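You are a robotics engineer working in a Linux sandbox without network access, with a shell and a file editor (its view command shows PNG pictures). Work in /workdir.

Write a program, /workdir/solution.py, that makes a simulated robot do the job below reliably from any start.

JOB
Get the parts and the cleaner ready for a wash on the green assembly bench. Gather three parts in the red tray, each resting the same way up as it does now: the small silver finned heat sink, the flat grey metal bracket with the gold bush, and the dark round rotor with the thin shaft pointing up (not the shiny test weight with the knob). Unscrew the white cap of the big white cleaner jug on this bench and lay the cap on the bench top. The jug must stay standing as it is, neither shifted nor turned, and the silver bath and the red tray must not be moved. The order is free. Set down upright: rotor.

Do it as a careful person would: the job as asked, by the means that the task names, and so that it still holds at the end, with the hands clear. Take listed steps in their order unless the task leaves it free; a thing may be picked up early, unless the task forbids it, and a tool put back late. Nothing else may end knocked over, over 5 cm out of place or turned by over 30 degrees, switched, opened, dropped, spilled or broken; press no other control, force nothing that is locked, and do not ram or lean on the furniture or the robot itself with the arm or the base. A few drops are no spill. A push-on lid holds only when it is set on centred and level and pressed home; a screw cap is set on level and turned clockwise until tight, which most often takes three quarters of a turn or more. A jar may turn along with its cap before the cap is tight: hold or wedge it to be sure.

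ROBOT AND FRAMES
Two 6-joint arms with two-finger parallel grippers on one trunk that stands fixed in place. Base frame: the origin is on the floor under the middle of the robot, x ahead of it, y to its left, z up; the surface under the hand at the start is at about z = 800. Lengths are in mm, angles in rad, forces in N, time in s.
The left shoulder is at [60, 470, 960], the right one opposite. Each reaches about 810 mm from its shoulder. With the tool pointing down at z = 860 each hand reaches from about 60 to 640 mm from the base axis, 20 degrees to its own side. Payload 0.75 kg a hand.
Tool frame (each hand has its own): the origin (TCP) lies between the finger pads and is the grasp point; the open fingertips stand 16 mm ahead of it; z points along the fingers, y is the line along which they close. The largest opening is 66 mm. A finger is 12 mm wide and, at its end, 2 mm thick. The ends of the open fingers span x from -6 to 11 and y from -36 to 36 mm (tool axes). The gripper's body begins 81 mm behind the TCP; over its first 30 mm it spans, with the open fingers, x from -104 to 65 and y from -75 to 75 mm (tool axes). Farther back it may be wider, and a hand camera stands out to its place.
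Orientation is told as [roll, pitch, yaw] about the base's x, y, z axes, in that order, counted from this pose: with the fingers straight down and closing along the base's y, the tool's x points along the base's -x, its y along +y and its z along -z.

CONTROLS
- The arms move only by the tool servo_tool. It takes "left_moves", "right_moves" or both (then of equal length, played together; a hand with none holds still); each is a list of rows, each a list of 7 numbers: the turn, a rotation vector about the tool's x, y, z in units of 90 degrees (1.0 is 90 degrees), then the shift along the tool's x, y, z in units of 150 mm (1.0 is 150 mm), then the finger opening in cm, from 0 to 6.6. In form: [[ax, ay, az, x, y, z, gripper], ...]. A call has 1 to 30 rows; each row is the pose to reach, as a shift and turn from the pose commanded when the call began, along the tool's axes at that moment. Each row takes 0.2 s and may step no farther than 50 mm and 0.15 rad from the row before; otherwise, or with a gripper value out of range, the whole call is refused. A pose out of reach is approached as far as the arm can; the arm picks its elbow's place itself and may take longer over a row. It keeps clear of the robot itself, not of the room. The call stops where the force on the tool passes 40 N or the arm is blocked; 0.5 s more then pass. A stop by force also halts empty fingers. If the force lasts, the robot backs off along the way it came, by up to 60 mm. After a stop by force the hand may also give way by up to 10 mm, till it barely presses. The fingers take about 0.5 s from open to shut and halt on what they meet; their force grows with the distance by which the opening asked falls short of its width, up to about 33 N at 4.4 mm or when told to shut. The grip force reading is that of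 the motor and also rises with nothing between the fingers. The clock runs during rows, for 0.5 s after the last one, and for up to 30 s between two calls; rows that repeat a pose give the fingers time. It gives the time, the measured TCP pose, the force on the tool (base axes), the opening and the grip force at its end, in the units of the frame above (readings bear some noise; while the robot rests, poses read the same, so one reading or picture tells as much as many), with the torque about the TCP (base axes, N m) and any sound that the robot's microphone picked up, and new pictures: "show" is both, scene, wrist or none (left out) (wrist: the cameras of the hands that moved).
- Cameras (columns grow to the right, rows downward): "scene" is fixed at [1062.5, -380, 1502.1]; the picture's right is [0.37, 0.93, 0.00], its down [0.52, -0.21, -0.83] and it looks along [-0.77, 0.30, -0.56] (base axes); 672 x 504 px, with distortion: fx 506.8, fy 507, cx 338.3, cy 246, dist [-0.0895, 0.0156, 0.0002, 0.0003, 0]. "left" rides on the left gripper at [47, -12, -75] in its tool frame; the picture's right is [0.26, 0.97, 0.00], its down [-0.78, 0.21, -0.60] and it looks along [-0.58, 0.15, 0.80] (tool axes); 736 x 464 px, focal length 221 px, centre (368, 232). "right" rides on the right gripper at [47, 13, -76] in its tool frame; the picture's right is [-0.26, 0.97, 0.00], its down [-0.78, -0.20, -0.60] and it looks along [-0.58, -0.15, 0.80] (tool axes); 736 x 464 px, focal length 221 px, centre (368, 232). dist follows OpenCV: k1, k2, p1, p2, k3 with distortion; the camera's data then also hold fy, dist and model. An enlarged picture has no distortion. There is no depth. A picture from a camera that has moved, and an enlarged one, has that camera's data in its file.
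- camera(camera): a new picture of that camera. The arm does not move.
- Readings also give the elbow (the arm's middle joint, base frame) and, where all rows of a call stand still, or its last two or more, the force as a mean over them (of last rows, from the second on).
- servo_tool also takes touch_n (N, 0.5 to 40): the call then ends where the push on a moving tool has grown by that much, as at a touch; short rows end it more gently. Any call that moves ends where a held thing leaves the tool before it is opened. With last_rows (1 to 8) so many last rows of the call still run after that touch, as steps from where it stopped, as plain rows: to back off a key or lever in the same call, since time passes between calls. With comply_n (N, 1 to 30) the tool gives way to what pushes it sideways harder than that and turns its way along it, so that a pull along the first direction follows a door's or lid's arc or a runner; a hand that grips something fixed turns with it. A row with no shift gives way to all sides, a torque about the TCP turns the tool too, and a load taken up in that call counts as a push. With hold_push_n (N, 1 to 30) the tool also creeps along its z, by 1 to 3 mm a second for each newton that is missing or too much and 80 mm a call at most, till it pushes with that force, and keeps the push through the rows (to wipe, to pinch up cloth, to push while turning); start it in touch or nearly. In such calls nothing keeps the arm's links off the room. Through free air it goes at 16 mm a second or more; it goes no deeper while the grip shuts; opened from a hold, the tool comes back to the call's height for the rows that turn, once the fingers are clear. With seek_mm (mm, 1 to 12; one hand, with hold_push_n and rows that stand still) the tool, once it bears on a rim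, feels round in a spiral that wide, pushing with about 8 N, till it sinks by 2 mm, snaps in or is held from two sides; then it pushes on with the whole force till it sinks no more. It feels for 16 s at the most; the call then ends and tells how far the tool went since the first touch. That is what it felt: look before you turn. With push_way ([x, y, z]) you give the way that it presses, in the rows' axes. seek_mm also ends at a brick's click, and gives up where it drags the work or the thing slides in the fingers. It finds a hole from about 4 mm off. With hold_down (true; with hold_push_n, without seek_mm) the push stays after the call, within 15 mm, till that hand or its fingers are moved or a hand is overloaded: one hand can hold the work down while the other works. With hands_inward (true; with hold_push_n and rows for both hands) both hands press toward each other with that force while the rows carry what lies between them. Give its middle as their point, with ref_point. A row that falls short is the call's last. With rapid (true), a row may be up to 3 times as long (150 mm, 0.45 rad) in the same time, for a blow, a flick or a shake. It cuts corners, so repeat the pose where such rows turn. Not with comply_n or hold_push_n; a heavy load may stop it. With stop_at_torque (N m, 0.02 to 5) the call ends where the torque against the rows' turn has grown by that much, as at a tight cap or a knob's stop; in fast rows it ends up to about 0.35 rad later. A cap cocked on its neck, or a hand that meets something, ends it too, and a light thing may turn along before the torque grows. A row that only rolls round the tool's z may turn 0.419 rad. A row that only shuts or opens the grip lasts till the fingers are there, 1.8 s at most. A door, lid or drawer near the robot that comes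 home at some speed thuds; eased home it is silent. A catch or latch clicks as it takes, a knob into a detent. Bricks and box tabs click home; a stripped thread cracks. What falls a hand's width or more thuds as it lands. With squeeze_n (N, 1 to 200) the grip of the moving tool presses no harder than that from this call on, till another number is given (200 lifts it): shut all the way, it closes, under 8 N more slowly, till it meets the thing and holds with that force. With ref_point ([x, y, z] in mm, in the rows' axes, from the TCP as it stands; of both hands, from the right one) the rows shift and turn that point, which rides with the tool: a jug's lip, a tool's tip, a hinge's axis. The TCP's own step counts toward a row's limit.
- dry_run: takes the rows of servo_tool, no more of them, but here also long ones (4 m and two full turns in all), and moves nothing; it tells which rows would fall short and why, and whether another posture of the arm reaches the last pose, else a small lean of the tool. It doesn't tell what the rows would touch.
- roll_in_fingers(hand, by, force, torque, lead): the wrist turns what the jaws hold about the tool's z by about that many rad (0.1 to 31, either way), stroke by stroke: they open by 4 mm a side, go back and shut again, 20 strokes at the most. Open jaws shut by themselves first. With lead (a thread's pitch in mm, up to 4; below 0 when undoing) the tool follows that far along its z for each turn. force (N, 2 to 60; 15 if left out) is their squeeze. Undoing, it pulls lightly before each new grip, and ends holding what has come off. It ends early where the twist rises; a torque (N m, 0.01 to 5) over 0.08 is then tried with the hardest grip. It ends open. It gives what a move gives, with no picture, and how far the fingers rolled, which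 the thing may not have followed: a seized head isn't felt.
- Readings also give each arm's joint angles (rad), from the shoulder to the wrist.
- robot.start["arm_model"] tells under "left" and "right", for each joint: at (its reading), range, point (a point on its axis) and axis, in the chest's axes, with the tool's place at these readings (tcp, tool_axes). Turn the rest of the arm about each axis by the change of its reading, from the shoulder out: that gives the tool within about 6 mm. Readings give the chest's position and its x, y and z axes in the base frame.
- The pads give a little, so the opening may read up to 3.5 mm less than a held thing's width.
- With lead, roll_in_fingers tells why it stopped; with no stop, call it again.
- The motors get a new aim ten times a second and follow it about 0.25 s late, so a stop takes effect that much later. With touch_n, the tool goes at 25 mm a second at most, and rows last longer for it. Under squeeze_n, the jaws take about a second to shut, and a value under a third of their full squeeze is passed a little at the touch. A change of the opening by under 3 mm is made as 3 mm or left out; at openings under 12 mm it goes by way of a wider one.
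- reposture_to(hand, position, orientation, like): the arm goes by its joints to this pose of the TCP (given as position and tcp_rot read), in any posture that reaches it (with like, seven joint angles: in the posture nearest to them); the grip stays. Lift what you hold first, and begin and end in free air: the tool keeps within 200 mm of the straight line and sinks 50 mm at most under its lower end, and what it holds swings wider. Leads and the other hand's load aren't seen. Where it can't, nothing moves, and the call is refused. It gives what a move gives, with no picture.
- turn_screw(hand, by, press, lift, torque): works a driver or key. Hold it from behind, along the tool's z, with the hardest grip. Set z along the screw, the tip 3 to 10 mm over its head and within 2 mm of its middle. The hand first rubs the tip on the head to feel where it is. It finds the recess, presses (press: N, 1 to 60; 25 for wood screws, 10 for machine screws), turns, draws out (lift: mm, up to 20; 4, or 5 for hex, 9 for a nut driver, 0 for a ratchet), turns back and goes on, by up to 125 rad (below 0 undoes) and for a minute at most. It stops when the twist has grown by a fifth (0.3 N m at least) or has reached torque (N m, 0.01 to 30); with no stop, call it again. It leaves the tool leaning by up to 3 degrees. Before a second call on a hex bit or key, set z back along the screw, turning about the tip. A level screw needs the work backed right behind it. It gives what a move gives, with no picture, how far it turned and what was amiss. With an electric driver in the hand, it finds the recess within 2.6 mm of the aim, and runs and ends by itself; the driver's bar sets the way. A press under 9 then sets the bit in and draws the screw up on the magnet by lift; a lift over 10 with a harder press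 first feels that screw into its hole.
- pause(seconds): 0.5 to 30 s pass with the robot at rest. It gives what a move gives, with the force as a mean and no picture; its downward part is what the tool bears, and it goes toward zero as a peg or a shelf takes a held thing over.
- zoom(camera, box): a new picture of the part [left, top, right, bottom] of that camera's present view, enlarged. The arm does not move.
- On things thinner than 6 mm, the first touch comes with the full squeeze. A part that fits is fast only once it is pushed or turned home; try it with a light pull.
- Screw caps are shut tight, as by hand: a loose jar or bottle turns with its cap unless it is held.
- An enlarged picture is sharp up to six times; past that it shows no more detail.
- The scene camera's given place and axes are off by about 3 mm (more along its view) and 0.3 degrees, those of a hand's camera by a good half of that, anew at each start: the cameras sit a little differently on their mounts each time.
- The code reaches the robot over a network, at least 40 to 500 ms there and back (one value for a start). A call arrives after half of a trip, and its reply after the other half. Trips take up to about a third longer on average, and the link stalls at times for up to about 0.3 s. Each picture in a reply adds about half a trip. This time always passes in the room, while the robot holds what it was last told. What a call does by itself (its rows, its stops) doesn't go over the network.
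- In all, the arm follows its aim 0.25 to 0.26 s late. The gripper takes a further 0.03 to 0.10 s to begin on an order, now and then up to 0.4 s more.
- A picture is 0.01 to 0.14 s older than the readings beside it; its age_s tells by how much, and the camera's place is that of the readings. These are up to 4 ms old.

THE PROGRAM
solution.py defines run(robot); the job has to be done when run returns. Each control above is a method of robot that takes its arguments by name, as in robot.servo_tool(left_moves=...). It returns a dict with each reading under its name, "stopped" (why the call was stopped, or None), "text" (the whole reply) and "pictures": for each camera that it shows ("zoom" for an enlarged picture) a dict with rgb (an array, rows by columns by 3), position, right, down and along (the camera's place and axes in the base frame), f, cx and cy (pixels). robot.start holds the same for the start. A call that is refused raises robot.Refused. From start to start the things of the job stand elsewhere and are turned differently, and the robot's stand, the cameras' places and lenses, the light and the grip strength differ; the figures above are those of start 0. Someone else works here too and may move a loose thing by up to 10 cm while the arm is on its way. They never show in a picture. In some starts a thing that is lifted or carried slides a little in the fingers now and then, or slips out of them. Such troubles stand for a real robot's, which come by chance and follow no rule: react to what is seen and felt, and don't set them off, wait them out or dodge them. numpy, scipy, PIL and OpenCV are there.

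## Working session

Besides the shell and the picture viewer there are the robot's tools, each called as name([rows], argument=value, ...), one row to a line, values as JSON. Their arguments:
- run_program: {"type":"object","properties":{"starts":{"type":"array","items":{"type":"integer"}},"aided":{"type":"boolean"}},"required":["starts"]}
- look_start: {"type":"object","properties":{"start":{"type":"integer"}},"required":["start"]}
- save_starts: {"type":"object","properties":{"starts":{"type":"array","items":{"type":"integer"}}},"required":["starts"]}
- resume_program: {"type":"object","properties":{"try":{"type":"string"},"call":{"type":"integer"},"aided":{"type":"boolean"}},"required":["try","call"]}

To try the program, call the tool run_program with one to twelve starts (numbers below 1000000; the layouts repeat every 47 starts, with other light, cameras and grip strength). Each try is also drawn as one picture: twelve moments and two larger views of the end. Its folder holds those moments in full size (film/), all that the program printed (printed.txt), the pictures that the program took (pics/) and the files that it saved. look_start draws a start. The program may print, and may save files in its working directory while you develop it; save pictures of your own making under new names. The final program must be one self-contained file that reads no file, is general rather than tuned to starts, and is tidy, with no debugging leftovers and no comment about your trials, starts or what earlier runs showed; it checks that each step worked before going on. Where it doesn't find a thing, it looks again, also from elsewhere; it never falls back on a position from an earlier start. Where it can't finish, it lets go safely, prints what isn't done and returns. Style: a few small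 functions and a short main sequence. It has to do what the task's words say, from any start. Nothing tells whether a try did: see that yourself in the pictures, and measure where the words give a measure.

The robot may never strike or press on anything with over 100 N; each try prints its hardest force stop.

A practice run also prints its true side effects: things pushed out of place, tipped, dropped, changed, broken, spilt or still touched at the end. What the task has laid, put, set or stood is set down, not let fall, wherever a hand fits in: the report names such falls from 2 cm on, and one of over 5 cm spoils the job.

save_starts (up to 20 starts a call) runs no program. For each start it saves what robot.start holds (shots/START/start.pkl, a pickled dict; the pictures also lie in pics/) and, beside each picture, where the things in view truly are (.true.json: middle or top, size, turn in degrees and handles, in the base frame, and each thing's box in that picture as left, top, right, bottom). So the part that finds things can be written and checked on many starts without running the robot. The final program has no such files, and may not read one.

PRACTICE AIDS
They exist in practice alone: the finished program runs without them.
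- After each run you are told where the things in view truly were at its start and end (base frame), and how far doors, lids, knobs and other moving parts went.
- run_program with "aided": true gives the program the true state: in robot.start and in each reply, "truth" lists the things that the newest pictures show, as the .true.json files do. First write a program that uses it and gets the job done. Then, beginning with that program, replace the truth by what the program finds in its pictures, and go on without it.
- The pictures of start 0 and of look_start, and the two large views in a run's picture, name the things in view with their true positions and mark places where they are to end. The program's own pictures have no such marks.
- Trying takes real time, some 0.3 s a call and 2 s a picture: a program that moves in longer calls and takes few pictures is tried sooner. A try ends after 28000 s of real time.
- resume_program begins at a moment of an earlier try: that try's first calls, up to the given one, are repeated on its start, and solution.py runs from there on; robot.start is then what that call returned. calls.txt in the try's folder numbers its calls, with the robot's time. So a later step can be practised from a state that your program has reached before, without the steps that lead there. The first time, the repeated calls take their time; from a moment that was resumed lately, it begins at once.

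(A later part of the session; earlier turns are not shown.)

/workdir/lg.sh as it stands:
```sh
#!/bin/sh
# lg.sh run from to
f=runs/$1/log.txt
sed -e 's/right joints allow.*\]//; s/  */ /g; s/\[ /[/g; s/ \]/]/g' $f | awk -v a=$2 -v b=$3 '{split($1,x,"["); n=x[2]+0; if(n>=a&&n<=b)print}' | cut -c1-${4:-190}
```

run_program(starts=[43,90,137,184,231], aided=true)

```text
start 43: the program ran to its end; ended at 128 s after 75 calls; force stops 3, the hardest at 40 N; side effects: none; picture: runs/041_start43/film.png
truly, at the start (base frame, mm): heat sink middle [516.0, -308.0, 811.0], turned 155.0 degrees; tray middle [559.0, 33.0, 811.0], turned -6.0 degrees; bracket middle [692.0, -237.0, 811.0], turned 42.0 degrees; magnet rotor middle [755.0, -320.0, 825.0], turned -78.0 degrees; cleaner jug middle [549.0, 282.0, 997.0], turned 0.0 degrees; assembly bench top top [804.0, 450.0, 800.0], turned -90.0 degrees; cleaner jug cap middle [504.0, 282.0, 1108.0], turned 0.0 degrees; ultrasonic bath middle [545.0, 286.0, 890.0], turned 0.0 degrees
truly, at the end (base frame, mm): heat sink middle [516.0, -308.0, 811.0], turned 155.0 degrees; tray middle [559.0, 33.0, 811.0], turned -6.0 degrees; bracket middle [692.0, -237.0, 811.0], turned 42.0 degrees; magnet rotor middle [755.0, -320.0, 825.0], turned -78.0 degrees; cleaner jug middle [556.0, 286.0, 997.0], turned 3.0 degrees; assembly bench top top [804.0, 450.0, 800.0], turned -90.0 degrees; cleaner jug cap middle [503.0, 518.0, 811.0], turned -67.0 degrees; ultrasonic bath middle [545.0, 286.0, 890.0], turned 0.0 degrees
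truly, parts that move: control unit screw slides from 0 (shut) to 6 (open) mm: 0 at the start, 0 to 0 on the way, 0 at the end; control unit lid turns from 0 (shut) to 110 (open) degrees: -0 at the start, -0 to -0 on the way, -0 at the end; control unit lid turns from 0 (shut) to 110 (open) degrees: -0 at the start, -0 to -0 on the way, -0 at the end; control unit lid turns from 0 (shut) to 110 (open) degrees: -0 at the start, -0 to -0 on the way, -0 at the end

start 90: the program ran to its end; ended at 82 s after 54 calls; force stops 0; side effects: none; picture: runs/041_start90/film.png
truly, at the start (base frame, mm): heat sink middle [516.0, -308.0, 811.0], turned 155.0 degrees; tray middle [559.0, 33.0, 811.0], turned -6.0 degrees; bracket middle [692.0, -237.0, 811.0], turned 42.0 degrees; magnet rotor middle [755.0, -320.0, 825.0], turned -78.0 degrees; cleaner jug middle [549.0, 282.0, 997.0], turned 0.0 degrees; assembly bench top top [804.0, 450.0, 800.0], turned -90.0 degrees; cleaner jug cap middle [504.0, 282.0, 1108.0], turned 0.0 degrees; ultrasonic bath middle [545.0, 286.0, 890.0], turned 0.0 degrees
truly, at the end (base frame, mm): heat sink middle [516.0, -308.0, 811.0], turned 155.0 degrees; tray middle [559.0, 33.0, 811.0], turned -6.0 degrees; bracket middle [692.0, -237.0, 811.0], turned 42.0 degrees; magnet rotor middle [755.0, -320.0, 825.0], turned -78.0 degrees; cleaner jug middle [549.0, 282.0, 997.0], turned 0.0 degrees; assembly bench top top [804.0, 450.0, 800.0], turned -90.0 degrees; cleaner jug cap middle [507.0, 515.0, 811.0], turned -164.0 degrees; ultrasonic bath middle [545.0, 286.0, 890.0], turned 0.0 degrees
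truly, parts that move: ultrasonic bath timer knob turns from 0 (shut) to 270 (open) degrees: 0 at the start, 0 to 0 on the way, 0 at the end; ultrasonic bath power button slides from 0 (shut) to 2 (open) mm: -0 at the start, -0 to -0 on the way, -0 at the end; control unit screw slides from 0 (shut) to 6 (open) mm: 0 at the start, 0 to 0 on the way, 0 at the end; control unit lid turns from 0 (shut) to 110 (open) degrees: -0 at the start, -0 to -0 on the way, -0 at the end; control unit lid turns from 0 (shut) to 110 (open) degrees: -0 at the start, -0 to -0 on the way, -0 at the end; control unit lid turns from 0 (shut) to 110 (open) degrees: -0 at the start, -0 to -0 on the way, -0 at the end

start 137: the program ran to its end; ended at 93 s after 54 calls; force stops 0; side effects: none; picture: runs/041_start137/film.png
truly, at the start (base frame, mm): heat sink middle [516.0, -308.0, 811.0], turned 155.0 degrees; tray middle [559.0, 33.0, 811.0], turned -6.0 degrees; bracket middle [692.0, -237.0, 811.0], turned 42.0 degrees; magnet rotor middle [755.0, -320.0, 825.0], turned -78.0 degrees; cleaner jug middle [549.0, 282.0, 997.0], turned 0.0 degrees; assembly bench top top [804.0, 450.0, 800.0], turned -90.0 degrees; cleaner jug cap middle [504.0, 282.0, 1108.0], turned 0.0 degrees; ultrasonic bath middle [545.0, 286.0, 890.0], turned 0.0 degrees
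truly, at the end (base frame, mm): heat sink middle [516.0, -308.0, 811.0], turned 155.0 degrees; tray middle [559.0, 33.0, 811.0], turned -6.0 degrees; bracket middle [692.0, -237.0, 811.0], turned 42.0 degrees; magnet rotor middle [755.0, -320.0, 825.0], turned -78.0 degrees; cleaner jug middle [548.0, 283.0, 997.0], turned 0.0 degrees; assembly bench top top [804.0, 450.0, 800.0], turned -90.0 degrees; cleaner jug cap middle [517.0, 524.0, 811.0], turned -164.0 degrees; ultrasonic bath middle [545.0, 286.0, 890.0], turned 0.0 degrees
truly, parts that move: ultrasonic bath timer knob turns from 0 (shut) to 270 (open) degrees: 0 at the start, 0 to 0 on the way, 0 at the end; ultrasonic bath power button slides from 0 (shut) to 2 (open) mm: -0 at the start, -0 to -0 on the way, -0 at the end; control unit screw slides from 0 (shut) to 6 (open) mm: 0 at the start, 0 to 0 on the way, 0 at the end; control unit lid turns from 0 (shut) to 110 (open) degrees: -0 at the start, -0 to -0 on the way, -0 at the end; control unit lid turns from 0 (shut) to 110 (open) degrees: -0 at the start, -0 to -0 on the way, -0 at the end; control unit lid turns from 0 (shut) to 110 (open) degrees: -0 at the start, -0 to -0 on the way, -0 at the end

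start 184: the program ran to its end; ended at 86 s after 56 calls; force stops 0; side effects: none; picture: runs/041_start184/film.png
truly, at the start (base frame, mm): heat sink middle [516.0, -308.0, 811.0], turned 155.0 degrees; tray middle [559.0, 33.0, 811.0], turned -6.0 degrees; bracket middle [692.0, -237.0, 811.0], turned 42.0 degrees; magnet rotor middle [755.0, -320.0, 825.0], turned -78.0 degrees; cleaner jug middle [549.0, 282.0, 997.0], turned 0.0 degrees; assembly bench top top [804.0, 450.0, 800.0], turned -90.0 degrees; cleaner jug cap middle [504.0, 282.0, 1108.0], turned 0.0 degrees; ultrasonic bath middle [545.0, 286.0, 890.0], turned 0.0 degrees
truly, at the end (base frame, mm): heat sink middle [516.0, -308.0, 811.0], turned 155.0 degrees; tray middle [559.0, 33.0, 811.0], turned -6.0 degrees; bracket middle [692.0, -237.0, 811.0], turned 42.0 degrees; magnet rotor middle [755.0, -320.0, 825.0], turned -78.0 degrees; cleaner jug middle [548.0, 282.0, 997.0], turned 1.0 degrees; assembly bench top top [804.0, 450.0, 800.0], turned -90.0 degrees; cleaner jug cap middle [507.0, 505.0, 811.0], turned -162.0 degrees; ultrasonic bath middle [545.0, 286.0, 890.0], turned 0.0 degrees
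truly, parts that move: ultrasonic bath timer knob turns from 0 (shut) to 270 (open) degrees: 0 at the start, 0 to 0 on the way, 0 at the end; ultrasonic bath power button slides from 0 (shut) to 2 (open) mm: -0 at the start, -0 to -0 on the way, -0 at the end; control unit lid turns from 0 (shut) to 110 (open) degrees: -0 at the start, -0 to -0 on the way, -0 at the end; control unit lid turns from 0 (shut) to 110 (open) degrees: -0 at the start, -0 to -0 on the way, -0 at the end; control unit lid turns from 0 (shut) to 110 (open) degrees: -0 at the start, -0 to -0 on the way, -0 at the end

start 231: the program ran to its end; ended at 112 s after 54 calls; force stops 0; side effects: none; picture: runs/041_start231/film.png
truly, at the start (base frame, mm): heat sink middle [516.0, -308.0, 811.0], turned 155.0 degrees; tray middle [559.0, 33.0, 811.0], turned -6.0 degrees; bracket middle [692.0, -237.0, 811.0], turned 42.0 degrees; magnet rotor middle [755.0, -320.0, 825.0], turned -78.0 degrees; cleaner jug middle [549.0, 282.0, 997.0], turned 0.0 degrees; assembly bench top top [804.0, 450.0, 800.0], turned -90.0 degrees; cleaner jug cap middle [504.0, 282.0, 1108.0], turned 0.0 degrees; ultrasonic bath middle [545.0, 286.0, 890.0], turned 0.0 degrees
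truly, at the end (base frame, mm): heat sink middle [516.0, -308.0, 811.0], turned 155.0 degrees; tray middle [559.0, 33.0, 811.0], turned -6.0 degrees; bracket middle [692.0, -237.0, 811.0], turned 42.0 degrees; magnet rotor middle [755.0, -320.0, 825.0], turned -78.0 degrees; cleaner jug middle [546.0, 282.0, 997.0], turned 0.0 degrees; assembly bench top top [804.0, 450.0, 800.0], turned -90.0 degrees; cleaner jug cap middle [507.0, 513.0, 811.0], turned -158.0 degrees; ultrasonic bath middle [545.0, 286.0, 890.0], turned 0.0 degrees
truly, parts that move: ultrasonic bath timer knob turns from 0 (shut) to 270 (open) degrees: 0 at the start, 0 to 0 on the way, 0 at the end; ultrasonic bath power button slides from 0 (shut) to 2 (open) mm: -0 at the start, -0 to -0 on the way, -0 at the end; control unit screw slides from 0 (shut) to 6 (open) mm: 0 at the start, 0 to 6 on the way, 0 at the end; control unit lid turns from 0 (shut) to 110 (open) degrees: -0 at the start, -0 to -0 on the way, -0 at the end
```

```bash
cd /workdir; ls; ./lg.sh 041_start43 0 75 175
```

```text
act.py
cal.py
chk.py
const.py
core.py
core_v1.py
core_v2.py
core_v3.py
core_v4.py
core_v5.py
core_v6.py
core_v7.py
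core_v8.py
core_v9.py
crops.py
dbg.py
dev.py
exp1.py
exp2.py
exp3.py
exp4.py
exp5.py
f.sh
final_v1.py
kin.py
lg.sh
lib0.py
lst.py
mk.sh
mkc.sh
mks.sh
mks2.sh
mont.py
o1.txt
o2.txt
ov.py
pics
rein.py
res.sh
runs
sab.py
sab2.py
see.py
shots
sm.sh
solution.py
start0
t1.py
t10.py
t11.py
t12.py
t13.py
t14.py
t15.py
t16.py
t17.py
t18.py
t1b.py
t2.py
t20.py
t21.py
t22.py
t3.py
t30.py
t31.py
t32.py
t33.py
t34.py
t35.py
t36.py
t37.py
t38.py
t4.py
t40.py
t41.py
t5.py
t6.py
t7.py
t8.py
t9.py
tt.py
v
v30.png
vis0.py
[3 0s] FIND bath [0.69, 0.67, 0.35] [503.5 285.6 800.] 0 true [504.0, 282.0, 1108.0] 0.0 tilt 0
[4 6s] move l [503.5 285.6 1181.] err [0. 0.7 -0.3] [-6.1 -16. 0.1] F [-22. 11. -18.] g 66.0 q [0.4 0.4 0.7 -0. 1.8 0.4] 
[5 7s] move l [503.5 285.6 1181.] err [0.5 -0.1 1.] [-6.5 -16. -0.2] F [-25. 8. -22.] g 66.0 q [0.4 0.4 0.7 -0. 1.8 0.4] 
[6 7s] INSPECT 1 bath [0.6] [503.2 284.7 799.1] 0 guess [503.5 285.6 800.] 0 true [504.0, 282.0, 1108.0] 0.0 tilt 0 skew [-0. 0.8 -0.5]
[8 10s] move l [503.2 284.7 1145.1] err [1. -0.9 2.1] [-3.3 -7.5 0.3] F [-23. 10. -17.] g 66.0 q [0.4 0.5 0.6 0. 1.9 -0.3] 
[9 12s] move l [503.2 284.7 1123.1] err [0.1 -0.5 4.7] [-1.6 -4.1 -0.3] F [0. 1. 5.] g 66.0 q [0.4 0.5 0.6 -0. 1.9 -0.3] 
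[10 13s] move l [503.2 284.7 1123.1] err [-0.6 -0.3 -1.8] [-1. -2.6 -0.2] F [-12. 4. -8.] g 66.0 q [0.4 0.5 0.6 -0. 1.9 -0.3] 
[11 13s] INSPECT 2 cap [0.74, 0.74, 0.74, 0.74, 0.74, 0.74, 0.74, 0.74, 0.74] [506.8 283.6 1097.] -43 guess [503.2 284.7 1096.1] -43 true [504.0, 282.0, 1108.0] 0.0 tilt 0 ske
[12 16s] move l [506.8 283.6 1116.] err [-0.7 1. -2.1] [-1.6 -4.4 0.1] F [-0. -1. 2.] g 66.0 q [0.4 0.5 0.7 0. 1.9 -0.3] 
[13 17s] move l [506.8 283.6 1116.] err [-0.8 1.1 -0.] [-1.9 -4.4 0.] F [-28. 11. -18.] g 66.0 q [0.4 0.5 0.7 0. 1.9 -0.3] 
[14 19s] move l [506.8 283.6 1116.] err [-1.3 -0.8 -1.2] [-1.9 -4.2 -0.2] F [-3. 3. -7.] g 66.0 q [0.4 0.5 0.7 0. 1.9 -0.3] 
[15 20s] move l [506.8 283.6 1116.] err [0.1 -1.5 -2.5] [-2. -4.6 -0.4] F [28. -12. 17.] g 66.0 q [0.4 0.5 0.7 0. 1.9 -0.3] 
[16 21s] grip 0 -> 43.8 [505.9 281.2 1113.4] F [7. -4. 0.]
[17 23s] roll 1.5 44.1 [506.3 285.4 1113.8] F [-8. 5. -7.] Tz -0.02
[18 24s] grip 58 -> 57.9 [506. 284.8 1117.2] F [-15. 6. -14.]
[19 26s] roll -1.5 57.9 [508.2 283.8 1113.3] F [27. -12. 15.] Tz 0.0
[20 28s] grip 0 -> 43.2 [506.4 282.4 1113.1] F [7. -5. 0.]
[21 30s] roll 1.5 43.5 [506.6 286.2 1115.1] F [14. -6. 9.] Tz -0.08
[22 31s] grip 58 -> 58.5 [506.5 285.8 1115.4] F [-7. 4. -10.]
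[23 32s] roll -1.5 58.5 [507.1 284.7 1119.7] F [12. -5. 8.] Tz 0.05
[24 34s] grip 0 -> 43.8 [505.9 283.5 1119.6] F [6. -4. 5.]
[25 36s] roll 1.5 44.4 [506. 286.8 1119.2] F [5. -2. 5.] Tz -0.06
[26 38s] grip 58 -> 58.5 [506. 286.9 1119.1] F [10. -3. 8.]
[27 39s] roll -1.5 58.5 [506.6 284.8 1119.4] F [20. -8. 14.] Tz 0.01
[28 41s] grip 0 -> 43.8 [505.7 283.7 1119.] F [6. -3. 2.]
[29 43s] roll 1.5 44.1 [506.1 287. 1119.2] F [12. -4. 12.] Tz -0.09
[30 44s] grip 58 -> 58.2 [505.2 285.5 1119.5] F [-9. 3. -8.]
[31 46s] roll -1.5 58.2 [506.9 284.7 1120.] F [12. -4. 6.] Tz 0.0
[32 47s] grip 0 -> 43.2 [506.1 283.6 1120.] F [-10. 4. -8.]
[33 49s] roll 1.5 43.5 [506. 287.3 1119.9] F [-12. 5. -3.] Tz -0.07
[34 51s] grip 58 -> 57.6 [506. 287.4 1119.8] F [9. -4. 7.]
[35 52s] roll -1.5 57.6 [506.4 285.4 1118.8] F [-10. 4. -10.] Tz 0.05
[36 54s] grip 0 -> 43.8 [506. 284.5 1118.5] F [22. -11. 19.]
[37 56s] roll 1.5 44.4 [505.8 287.4 1119.5] F [4. -0. 3.] Tz -0.13
[38 58s] grip 58 -> 58.2 [505.8 287.5 1119.4] F [9. -3. 8.]
[39 60s] roll -1.5 58.2 [505.9 285.3 1119.8] F [-3. 1. -4.] Tz 0.0
[40 61s] grip 0 -> 43.5 [506. 284.7 1119.9] F [22. -9. 18.]
[41 63s] roll 1.5 43.5 [505.7 287.6 1121.] F [-3. 2. -1.] Tz 0.0
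[42 65s] move l [505.7 287.6 1131.] err [0. -0.7 -5.4] [-0.5 -0.6 -0.2] F [17. -6. 7.] g 43.5 q [0.4 0.5 0.7 0. 1.9 1.1] 
[43 66s] move l [505.7 287.6 1121.] err [0.7 -0.2 2.9] [-0.2 -0.5 -0.1] F [-16. 7. -10.] g 43.5 q [0.4 0.5 0.7 0. 1.9 1.1] 
[44 68s] grip 58 -> 58.5 [506.5 287.3 1122.8] F [6. -2. 4.]
[45 70s] roll -1.5 58.5 [506.4 287.2 1122.4] F [12. -4. 12.] Tz -0.02
[46 71s] grip 0 -> 43.8 [505.6 285.4 1121.6] F [-5. 2. -0.]
[47 71s] MOVED cleaner jug [550.0, 285.0, 997.0] -1.0 [558.0, 287.0, 997.0] 2.0
[47 74s] roll 1.5 35.7 [500.1 274.5 1121.1] F [-30. 6. -10.] Tz -0.03
[48 75s] TEXT left joints allow a turn about the tool's z of: [4.189, -1.92] / stops so far: 1, the hardest at 40 N / stopped in row 3 (left hand): the force on the tool passe
[49 76s] TEXT left joints allow a turn about the tool's z of: [4.189, -1.92] / stops so far: 1, the hardest at 40 N / stopped in row 3 (left hand): the held thing left the too
[49 76s] move l [500.1 274.5 1131.1] err [-7.1 -1.9 3.5] [-1.3 -1.2 -0.9] F [-13. 5. -9.] g 0.0 q [0.4 0.4 0.7 0.1 1.9 1.1] stopped in row 3 (left hand): the held thing left t
[50 78s] move l [500.1 274.5 1121.1] err [-4.9 -4. 10.7] [-1.6 -1. -0.2] F [-27. 7. -8.] g 0.0 q [0.4 0.5 0.7 0.1 1.9 1.2] 
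[51 80s] grip 58 -> 57.6 [495. 269.1 1131.7] F [16. -8. 13.]
[52 82s] roll -1.5 58.5 [505. 285.9 1123.4] F [7. 3. 9.] Tz 0.09
[53 82s] MOVED cleaner jug [559.0, 289.0, 997.0] 1.0 [556.0, 286.0, 997.0] 3.0
[53 83s] grip 0 -> 42.9 [507.1 287.7 1122.5] F [-11. 11. -4.]
[54 85s] roll 1.5 43.8 [507. 281.6 1122.] F [30. -9. 25.] Tz -0.05
[55 88s] TEXT left joints allow a turn about the tool's z of: [4.189, -1.92] / stops so far: 2, the hardest at 40 N / stopped in row 5 (left hand): the force on the tool passe
[56 89s] TEXT left joints allow a turn about the tool's z of: [4.189, -1.92] / stops so far: 3, the hardest at 40 N / stopped in row 5 (left hand): the force on the tool passe
[57 91s] move l [507. 281.6 1132.] err [-0.3 -0.3 -9.6] [0.1 -0.3 -0.] F [8. -5. -12.] g 43.8 q [0.4 0.5 0.7 0. 1.9 1.1] 
[58 93s] move l [507. 281.6 1122.] err [0. 0. 0.3] [-0.4 -0.2 0.1] F [-14. 3. -8.] g 43.8 q [0.4 0.5 0.7 0. 1.9 1.1] 
[59 94s] grip 58 -> 57.9 [506.9 281.5 1120.9] F [11. -4. 8.]
[60 96s] roll -1.5 57.9 [508.8 283.9 1124.4] F [-3. 1. 1.] Tz -0.06
[61 98s] grip 0 -> 43.8 [510.3 285.3 1124.2] F [10. -5. 16.]
[62 100s] roll 1.5 43.8 [509.9 285.4 1125.5] F [-0. 1. 4.] Tz -0.06
[63 102s] move l [509.9 285.4 1135.5] err [-1. -0.5 9.9] [-1.4 -2.9 0.4] F [1. -0. -7.] g 43.8 q [0.4 0.5 0.6 0. 1.9 1.1] 
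[64 104s] move l [508.9 284.9 1185.4] err [-3.2 0.3 3.5] [-4. -8.8 -0.5] F [19. -8. 14.] g 43.8 q [0.4 0.3 0.7 0. 1.8 1.1] 
[65 110s] move l [503.5 515.6 1188.9] err [-0.6 4.8 -2.2] [0.7 -11.3 0.5] F [-25. -4. -21.] g 43.8 q [-0.1 0.3 0.7 0. 2. -0.1] 
[66 114s] move l [503.5 515.6 849.] err [0. 1.6 -0.4] [-0.2 0.2 -0.4] F [3. 0. 6.] g 43.8 q [-0.1 0.5 1.6 0. 1.1 -0.1] 
[67 116s] move l [503.5 515.6 819.] err [-0.9 1.5 2.7] [-0.1 -0.1 -0.4] F [4. 2. 13.] g 43.8 q [-0.1 0.5 1.6 0. 1. -0.1] 
[68 118s] grip 58 -> 57.9 [502.6 517. 821.7] F [-3. -1. -0.]
[69 120s] move l [503.5 515.6 874.] err [0.8 -1.1 -0.4] [0.1 -0.2 -0.2] F [0. 0. -9.] g 57.9 q [-0.1 0.4 1.6 0. 1.1 -0.1] 
[70 121s] grip 66 -> 66.0 [505. 514.6 874.5] F [-4. -0. -8.]
[71 122s] move l [523.5 515.6 889.] err [-0.5 0.7 -3.1] [-0. 0.5 -0.2] F [-21. -1. -1.] g 66.0 q [-0.1 0.5 1.5 0. 1.2 -0.1] 
[72 122s] INSPECT 3 cap [0.93] [501.9 519. 800.6] 0 guess [503.5 515.6 800.] -0 true [503.0, 518.0, 811.0] -67.0 tilt 0 skew [0.1 1.3 -0.5]
[73 124s] move l [523. 516.3 940.] err [-1.6 0.2 -2.] [-0.1 0.3 -0.2] F [-0. -1. -9.] g 66.0 q [-0.1 0.4 1.4 0. 1.4 -0.1] 
[74 126s] move l [300.1 470. 1157.7] err [-5. 4.3 6.7] [0. -1.2 0.7] F [1. 2. -10.] g 66.0 q [-0. -0.4 1.6 0. 1.9 0.] 
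[75 128s] move l [300.1 470. 1157.7] err [-0.9 0.1 2.6] [0.2 -0.8 0.2] F [2. 1. 9.] g 66.0 q [0. -0.4 1.6 0. 1.9 0.] 
[75 128s] END
```

```bash
cd /workdir; sed -n 1,420p core.py
```

```text
"""Gather the heat sink, the bracket and the rotor in the red tray, and take the cap off the cleaner jug.

Things are found by matching their outlines in the scene camera's pictures, and are then
measured from close by with the hand's own camera. Lengths are in mm, angles in rad.
"""
from collections import Counter, namedtuple
from contextlib import suppress
from itertools import chain, combinations, permutations, product
from operator import itemgetter

import cv2
import numpy as np
from scipy.optimize import least_squares
from scipy.spatial.transform import Rotation

BENCH = 800.0       # height of the bench top
FLOOR = 4.0         # thickness of the tray's floor and walls
OPEN = 66.0         # widest finger opening
CARRY = 70.0        # how high things are lifted to be carried
CLEAR = 940.0       # height at which the empty hand crosses the bench
LEVEL = 0.13        # a part that seems tilted by less than this stands flat
TIPPED = 1.1        # a part tilted by more than this has tipped over
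STRETCHED = 0.7     # with the elbow bent less than this, friction reads as a large force
STROKES = 7         # strokes after which the cap is tried with a pull
STROKE = 1.5        # turn of the cap in one stroke; the jug's handle leaves no room for more
LINK, HAND = 303.0, 200.0   # length of upper arm and forearm, and from the wrist to the grasp point
LEADS = np.array([[-4, -30, -12, 0, -6, -4], [3, 5, 9, 5, 2, 4]]) / 1000   # how far joints trail, going down and up
TOOL_ALONG_X = np.array([[0, 0, 1], [0, 1, 0], [-1, 0, 0]])
UP = np.array([0.0, 0.0, 1.0])
PARTS = ('bracket', 'heat sink', 'rotor')
FIRST = itemgetter(0)
DICE = np.random.default_rng(0)


class Trouble(Exception):
    """A step did not work out."""


# ---------------------------------------------------------------- geometry

def turn(vector):
    return Rotation.from_rotvec(vector).as_matrix()


def spin_between(start, end):
    return Rotation.from_matrix(end @ start.T).as_rotvec()


def righting(way):
    """The turn that makes a direction vertical, if it is not far from that."""
    return turn(np.cross(way, UP) / np.linalg.norm(way))


class Pose(namedtuple('Pose', 'place axes')):
    def of(self, points):
        return np.asarray(points) @ self.axes.T + self.place

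    def then(self, other):
        return Pose(self.of(other.place), self.axes @ other.axes)

    def raised(self, height):
        return Pose(self.place + UP * height, self.axes)

    def backed(self, length, ahead=0):
        return Pose(self.of([-ahead, 0, -length]), self.axes)

    @property
    def inverse(self):
        return Pose(-self.place @ self.axes, self.axes.T)

    def distance(self, other):
        return np.linalg.norm((self.place - other.place)[:2])

    @property
    def yaw(self):
        return np.arctan2(-self.axes[0, 1], self.axes[1, 1])

    @property
    def tilt(self):
        return np.arccos(np.clip(self.axes[2, 2], -1, 1))


def standing(place, yaw=0.0):
    return Pose(np.array(place, float), turn(UP * yaw))


def tool_axes(heading, lean):
    """Fingers down, leaning out towards `heading` and closing across it."""
    return turn(UP * heading) @ turn([0, -lean, 0]) * [-1, 1, -1]


def grid_round(centre, reach):
    ticks = np.arange(-reach, reach + 1, 10)
    return np.dstack(np.meshgrid(ticks, ticks, 0)) + centre


def disc(radius, *heights, at=(0, 0)):
    angles = np.linspace(0, 2 * np.pi, 36, endpoint=False)
    return np.array([[at[0] + radius * np.cos(a), at[1] + radius * np.sin(a), z]
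                     for z in heights for a in angles])


def slab(length, width, *heights, at=(0, 0), bevel=0):
    corners = [(length / 2 - bevel, width / 2), (length / 2, width / 2 - bevel)]
    return np.array([[at[0] + i * x, at[1] + j * y, z] for z in heights
                     for x, y in corners for i in (-1, 1) for j in (-1, 1)])


# ---------------------------------------------------------------- what the things look like

# A piece is a convex body whose outline shows in one colour channel: it is higher (+1)
# or lower (-1) there than what lies round it, or either (0).
Piece = namedtuple('Piece', 'corners channel sign weight')


class Shape(namedtuple('Shape', 'pieces grain period sure tipped', defaults=[()])):
    """Pieces, finest detail, the turn after which it looks the same, the score of a sure match,
    and the pieces that show when it has tipped over so that its x, y or z axis is vertical."""

    @property
    def corners(self):
        return np.vstack([piece.corners for piece in self.pieces])

    @property
    def box(self):
        return self.corners.min(0), self.corners.max(0)

    @property
    def radius(self):
        return np.hypot(*self.corners[:, :2].T).max()

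    def turned(self, axes):
        tilt = Pose(None, axes).tilt
        pieces = self.tipped[np.abs(axes[2]).argmax()] if tilt > TIPPED else self.pieces
        return self._replace(pieces=[piece._replace(corners=piece.corners @ axes.T) for piece in pieces],
                             period=self.period if tilt < LEVEL else 2 * np.pi)

    def resting(self, place, axes):
        """Its pose when it is turned like this and its lowest point is at the height of `place`."""
        heights = np.vstack([self.corners, self.corners * [1, 1, 0]]) @ axes[2]
        return Pose(place - UP * heights.min(), axes)


CAP_BASE = 297      # height of the cap's lower edge on the jug; bath and jug are placed by the cap's axis
SINK, FINS = Piece(slab(50, 40, 0, 22), 'colour', -1, 3), 6.9 * np.arange(-3.5, 4)
SHAPES = {
    'bracket': Shape([Piece(slab(90, 50, 8), 'pale', 1, 4),
                      Piece(disc(3.8, 8, at=(37, 15)), 'light', -1, 1),
                      Piece(disc(3.8, 8, at=(-37, -15)), 'light', -1, 1),
                      Piece(disc(11, 22, 31.5), 'gold', 1, 2)], 2, np.pi, .7),
    'heat sink': Shape([SINK] + [Piece(slab(1.8, 40, 22, at=(x, 0)), 'pale', 1, 1) for x in FINS], 1.3, np.pi, .72,
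                       [[SINK, Piece(slab(0, 40, 0, 22, at=(-25, 0)), 'pale', 0, 4),
                         Piece(slab(0, 40, 4.5, 22, at=(-25, 0)), 'light', 1, 2)],
                        [SINK, Piece(slab(50, 0, 0, 4, at=(0, 20)), 'pale', 1, 3)]
                        + [Piece(slab(1.8, 0, 4, 22, at=(x, 20)), 'pale', 1, 1) for x in FINS],
                        [SINK, Piece(slab(50, 40, 0), 'pale', 0, 6)]]),
    'rotor': Shape([Piece(disc(18.5, .5, 23), 'light', -1, 2), Piece(disc(18.4, 23), 'light', 0, 3),
                    Piece(disc(3.7, 26, 49.6), 'light', 0, .7), Piece(disc(3.5, 50), 'pale', 1, 1.3)], 1.5, 0, .76,
                   [[Piece(disc(18.5, .5, 23), 'light', -1, 3), Piece(disc(3.7, 26, 49.6), 'light', 0, 1),
                     Piece(disc(3.7, 26, 49.6), 'colour', -1, 1)]] * 3),
    'tray': Shape([Piece(slab(240, 160, 0, 22), 'red', 1, 1)], 4, np.pi, .68),
    'bath': Shape([Piece(slab(270, 176, 180, at=(42, 3)), 'pale', 1, 2),
                   Piece(slab(215, 122, 180, at=(42, 3)), 'pale', -1, 2),
                   Piece(slab(170, 110, 259, at=(45, 0), bevel=19), 'pale', 1, 2),
                   Piece(disc(22.5, CAP_BASE, CAP_BASE + 22), 'pale', 1, 3)], 3.5, 2 * np.pi, .5),
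    'cap': Shape([Piece(disc(22, 22), 'pale', 0, 2), Piece(disc(22.5, 0, 21), 'pale', 0, 1)], 1.5, 0, .7),
}

# The tilts at which a part that has slipped out of the fingers may come to rest.
UPRIGHT, LYING, OVERTURNED = [(0, 0)], [(np.pi / 2, 0)], [(np.pi, 0), (0, np.pi / 2)]
LEANING, PERCHED = [(0, 0), (.4, 0), (0, .4), (.3, .3), (.3, -.3)], [(np.pi / 2, .4), (np.pi / 2, -.4)]
FALLEN = {'bracket': LEANING, 'heat sink': LYING + OVERTURNED + LEANING + PERCHED, 'rotor': LYING}

# Width between the pads, opening before they shut, height of the fingertips, the hand's headings
# with their costs, and by how much the fingers may stop short when the thing has fallen.
Grip = namedtuple('Grip', 'width ready tips angles short', defaults=[(0,)])
ANY_WAY = [(angle, 0) for angle in np.arange(24) * np.pi / 12]
GRIPS = {
    'bracket': Grip(36, 44, 7, [(a + b, abs(a)) for a in np.linspace(-.75, .75, 7) for b in (0, np.pi)]),
    'heat sink': Grip(40, 60, 7, [(0, 0), (np.pi, 0), (np.pi / 2, 2), (-np.pi / 2, 2)], (0, 6, 12)),
    'rotor': Grip(37, 56, 5, ANY_WAY),
    'cap': Grip(45, 58, 3, ANY_WAY),
}

# One finger, from the face of its pad outwards, and the front of the gripper's body (tool frame).
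FINGER = np.array([(x, y, z) for xs, ys, z in [((-6, 11), (0, 3), 16), ((-9, 12), (0, 18), 0),
                                               ((-12, 14), (0, 42), -20), ((-22, 17), (0, 45), -50)]
                   for x in xs for y in ys], float)
BODY = np.array([(x, y, -81) for x, y in [(65, 0), (65, 30), (25, 75), (-40, 75), (-104, 45), (-104, 0)]])


# ---------------------------------------------------------------- pictures

def project(pic, points):
    """Pixel places of base-frame points."""
    rays = np.asarray(points, float) - pic['position']
    depth = np.maximum(rays @ pic['along'], 1)
    flat = np.stack([rays @ pic['right'] / depth, rays @ pic['down'] / depth], -1)
    if pic.get('dist') is not None:
        r2 = np.minimum((flat ** 2).sum(-1, keepdims=True), 2)
        flat = flat * (1 + pic['dist'][0] * r2 + pic['dist'][1] * r2 ** 2)
    return flat * [pic['f'], pic.get('fy', pic['f'])] + [pic['cx'], pic['cy']]


def pixels_per_mm(pic, point):
    return pic['f'] / max((point - pic['position']) @ pic['along'], 30)


def carried(pic, start, end):
    """The picture as if its camera had gone along from one pose to another."""
    spin = end.axes @ start.axes.T
    return {**pic, 'position': end.place + spin @ (pic['position'] - start.place),
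            **{key: spin @ pic[key] for key in ('right', 'down', 'along')}}


def enlarge(robot, name, camera, centre, reach, height):
    """An enlarged picture of the space within `reach` of `centre`."""
    pixels = project(camera, disc(reach, 0, height) + centre)
    size = np.array(camera['rgb'].shape[1::-1])
    corner = np.clip(pixels.min(0), 0, size - 40)
    box = np.append(corner, np.clip(pixels.max(0), corner + 40, size))
    return robot.zoom(camera=name, box=box.astype(int).tolist())['pictures']['zoom']


def channels(pic, blur):
    """Colour channels on a log scale, unknown (NaN) where the fingers hide the view."""
    r, g, b = cv2.split(np.log(cv2.GaussianBlur(pic['rgb'].astype(np.float32), (0, 0), max(blur, .3)) + 12))
    pale, light = np.minimum(np.minimum(r, g), b), np.maximum(np.maximum(r, g), b)
    planes = {'pale': pale, 'light': light, 'colour': light - pale, 'gold': r - b, 'red': r - g}
    for plane in planes.values():
        plane[pic.get('hidden', [])] = np.nan
    return planes


def sample(plane, pixels):
    return cv2.remap(plane, (pixels - .5).astype(np.float32), None, cv2.INTER_LINEAR,
                     borderMode=cv2.BORDER_CONSTANT, borderValue=np.nan)


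def outline(corners, flat, step):
    """Points along the outline of a convex body that is seen as `flat`, with inward normals."""
    ring = cv2.convexHull(flat.astype(np.float32), returnPoints=False)[:, 0]
    ring = np.append(ring, ring[0])
    sides = np.diff(flat[ring], axis=0)
    lengths = np.linalg.norm(sides, axis=1) + 1e-9
    count = int(np.clip(lengths.sum() / step, 10, 120))
    along = np.interp((np.arange(count) + .5) / count * lengths.sum(),
                      np.append(0, lengths.cumsum()), np.arange(len(ring)))
    k, part = along.astype(int), along[:, None] % 1
    points = corners[ring[k]] * (1 - part) + corners[ring[k + 1]] * part
    return points, sides[k, ::-1] * [-1, 1] / lengths[k, None]


def signed(response, sign):
    return response * sign if sign else np.abs(response)


def search(pic, shape, centre, reach, keep, any_yaw):
    """The upright poses round `centre` at which the shape's outlines best match the picture's edges."""
    grain, eye = shape.grain, pic['position']
    inner, rim = int(reach / grain), int(shape.radius / grain) + 12
    span, ticks = 2 * inner + 1, np.arange(-inner - rim, inner + rim + 1) * grain
    xs, ys = np.meshgrid(centre[0] + ticks, centre[1] + ticks)
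    planes = channels(pic, .4 * grain * pixels_per_mm(pic, centre + UP * shape.box[1]))
    layers = {}

    def slopes(channel, z):
        if (channel, z) not in layers:
            level = sample(planes[channel], project(pic, np.dstack([xs, ys, np.full_like(xs, z)])))
            slope = np.dstack([cv2.Sobel(level, -1, 1, 0), cv2.Sobel(level, -1, 0, 1)]) / 8
            layers[channel, z] = cv2.split(np.nan_to_num(slope / (np.linalg.norm(slope, axis=2, keepdims=True) + .02)))
        return layers[channel, z]

    def onto(points, z):
        return (eye + (points - eye) * ((z - eye[2]) / (points[:, 2] - eye[2]))[:, None])[:, :2]

    best, best_yaw = np.full((span, span), -np.inf), np.zeros((span, span))
    yaws = np.arange(0, shape.period + .001, 2.4 * grain / shape.radius)
    if shape.period and not any_yaw:
        yaws = np.arange(-4, 5) * yaws[1]
    for yaw in yaws:
        total = np.zeros((span, span), np.float32)
        for piece in shape.pieces:
            corners = standing(centre, yaw).of(piece.corners)
            points, normals = outline(corners, onto(corners, corners[:, 2].mean()), 5 * grain)
            heights = centre[2] + np.round((points[:, 2] - centre[2]) / 7.5) * 7.5
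            cells = np.round((onto(points, heights) - centre[:2]) / grain).astype(int).clip(-rim, rim) + rim
            for (i, j), z, normal in zip(cells, heights, normals * piece.weight / len(points)):
                gx, gy = (slope[j:j + span, i:i + span] for slope in slopes(piece.channel, z))
                total += signed(cv2.addWeighted(gx, normal[0], gy, normal[1], 0), piece.sign)
        best_yaw[total > best] = yaw
        best = np.maximum(best, total)
    peaks = np.argwhere(best == cv2.dilate(best, np.ones((9, 9))))
    return [standing([xs[0, i + rim], ys[j + rim, 0], centre[2]], best_yaw[j, i])
            for j, i in peaks[np.argsort(-best[tuple(peaks.T)])[:keep]]]


def edges(pic, planes, shape, pose, offsets, half):
    """For points along the shape's outlines: how well an edge fits at each offset (pixels) across them."""
    found = []
    for piece in shape.pieces:
        points, normals = outline(piece.corners, project(pic, pose.of(piece.corners)), 4 * half)
        spots = project(pic, pose.of(points))[:, None] + normals[:, None] * offsets[:, None]
        across, along = (sample(planes[piece.channel], spots + way[:, None] * half)
                         - sample(planes[piece.channel], spots - way[:, None] * half)
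                         for way in (normals, normals[:, ::-1] * [-1, 1]))
        fit = signed(across, piece.sign) / (np.hypot(across, along) + .04)
        found.append((points, normals, spots, fit, np.full(len(points), piece.weight / len(points))))
    return map(np.concatenate, zip(*found))


def refine(pic, shape, start, slack):
    """Pull the outlines onto the picture's edges; `slack` is how far height and tilt may give.

    Returns a score from 0 to 1 for how well they then fit, and the pose."""
    scale = pixels_per_mm(pic, start.place + UP * shape.box[1])
    planes, half = channels(pic, .3 * scale), max(.8, .3 * scale)
    give = np.array([50, 50, 100 * slack, slack, slack, 1 if shape.period else .001])
    middle = start.of(np.mean(shape.box, 0))

    def changed(x):
        return Pose(middle + x[:3] + turn(x[3:]) @ (start.place - middle), turn(x[3:]) @ start.axes)

    change = np.zeros(6)
    for reach in np.array([2.5, 2, 1.5, 1, .7, .5]) * shape.grain * scale + .7:
        offsets = np.linspace(-reach, reach, 41)
        points, normals, spots, fit, weights = edges(pic, planes, shape, changed(change), offsets, half)
        fit = np.nan_to_num(fit) * np.exp(-.3 * (offsets / reach) ** 2)
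        targets = spots[np.arange(len(fit)), fit.argmax(1)]
        trust = np.sqrt(40 * weights / weights.sum()) * (fit.max(1) > .2)

        def errors(x):
            miss = ((project(pic, changed(x).of(points)) - targets) * normals).sum(1)
            return np.append(np.arctan(miss / (reach / 3)) * trust, x / give)
        change = least_squares(errors, change, method='lm', x_scale=[1, 1, 1, .02, .02, .02], max_nfev=40).x
    *_, fit, weights = edges(pic, planes, shape, changed(change), np.array([-1, 0, 1]) * max(.5, .4 * scale), half)
    fit = fit.max(1)
    return np.nansum(fit * weights) / max(weights[~np.isnan(fit)].sum(), .6 * weights.sum()), changed(change)


def matches(pic, shape, guess, reach, slack=.005, keep=4, any_yaw=True):
    """Scores and poses of the best matches that lie within `reach` of `guess` and are tilted like it."""
    shape = shape.turned(guess.axes)
    found = [refine(pic, shape, start, slack) for start in search(pic, shape, guess.place, reach, keep, any_yaw)]
    return [(score, Pose(pose.place, pose.axes @ guess.axes)) for score, pose in found]


def ranked(scored):
    return sorted(scored, key=FIRST, reverse=True)


def best_of(scored):
    return max(scored, key=FIRST)


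# ---------------------------------------------------------------- arms

def joints_for(shoulder, pose):
    """The angles of an arm's six joints for one or many poses of its tool."""
    wrist = pose.place - HAND * pose.axes[..., 2] - shoulder
    length = np.linalg.norm(wrist, axis=-1)
    swing, rise = np.arctan2(wrist[..., 1], wrist[..., 0]), np.arcsin(wrist[..., 2] / length)
    fold = np.arccos(np.minimum(length / (2 * LINK), .985))
    forearm = Rotation.from_euler('ZY', np.stack([swing, fold - rise], -1))
    hand = (forearm.inv() * Rotation.from_matrix(pose.axes @ TOOL_ALONG_X.T)).as_euler('XYX')
    return np.concatenate([np.stack([swing, -fold - rise, 2 * fold], -1), hand], -1)


def pose_for(shoulder, joints):
    upper = Rotation.from_euler('ZY', joints[:2]).as_matrix()
    forearm = upper @ turn([0, joints[2], 0])
    hand = forearm @ Rotation.from_euler('XYX', joints[3:]).as_matrix()
    return Pose(shoulder + (LINK * (upper + forearm) + HAND * hand)[:, 0], hand @ TOOL_ALONG_X)


def within_reach(shoulder, pose):
    """The pose, with the fingers leaning outwards as far as is needed for the wrist to get there."""
    across = np.cross(pose.place - shoulder, UP)
    for lean in np.arange(0, .35, .01):
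        axes = turn(across * lean / np.linalg.norm(across)) @ pose.axes
        if np.linalg.norm(pose.place - HAND * axes[:, 2] - shoulder) < .975 * 2 * LINK:
            break
    return Pose(pose.place, axes)


def wrapped(angle, period=2 * np.pi):
    return (angle + period / 2) % period - period / 2


def steps(start, end, stride, twist=.13):
    """Poses along the straight way from one pose to another, evenly spaced."""
    shift, spin = end.place - start.place, spin_between(start.axes, end.axes)
    count = int(max(np.linalg.norm(shift) / stride, np.linalg.norm(spin) / twist)) + 1
    return [Pose(start.place + shift * k / count, turn(spin * k / count) @ start.axes) for k in range(1, count + 1)]


# The ways in which a hand may be tilted from its reading, the likeliest first.
SKEWS = turn(sorted(product((-.06, 0, .06), (-.06, 0, .06), [0]), key=np.linalg.norm))


class Arm:
    """One arm. Each joint trails its command by its friction, so commands lead by as much as was last seen."""

    def __init__(self, robot, side):
        self.robot, self.side = robot, side
        self.shoulder = robot.start['chest position'] + np.array([60, 470 if side == 'left' else -470, 0])
        self.cells = np.array([[self.shoulder[0] + x, self.shoulder[1] / 2 + y, BENCH]
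                               for x in (280, 620) for y in (-170, 170)])   # the bench in its reach, in four pieces
        self.opening = OPEN
        self.skew = np.eye(3)       # how the hand is turned from its reading; this goes round with the shoulder
        self.leads = LEADS.copy()
        self.read(robot.start)
        self.aim = self.home = self.last_held = self.reading
        self.camera = robot.start['pictures'][side]

    def read(self, reply):
        axes = Rotation.from_euler('xyz', reply[self.side + '_tcp_rot']).as_matrix() * [-1, 1, -1]
        self.reading = Pose(np.array(reply[self.side + '_position'], float), axes)
        self.gap = reply[self.side + '_finger_gap']
        if self.opening == 0:
```

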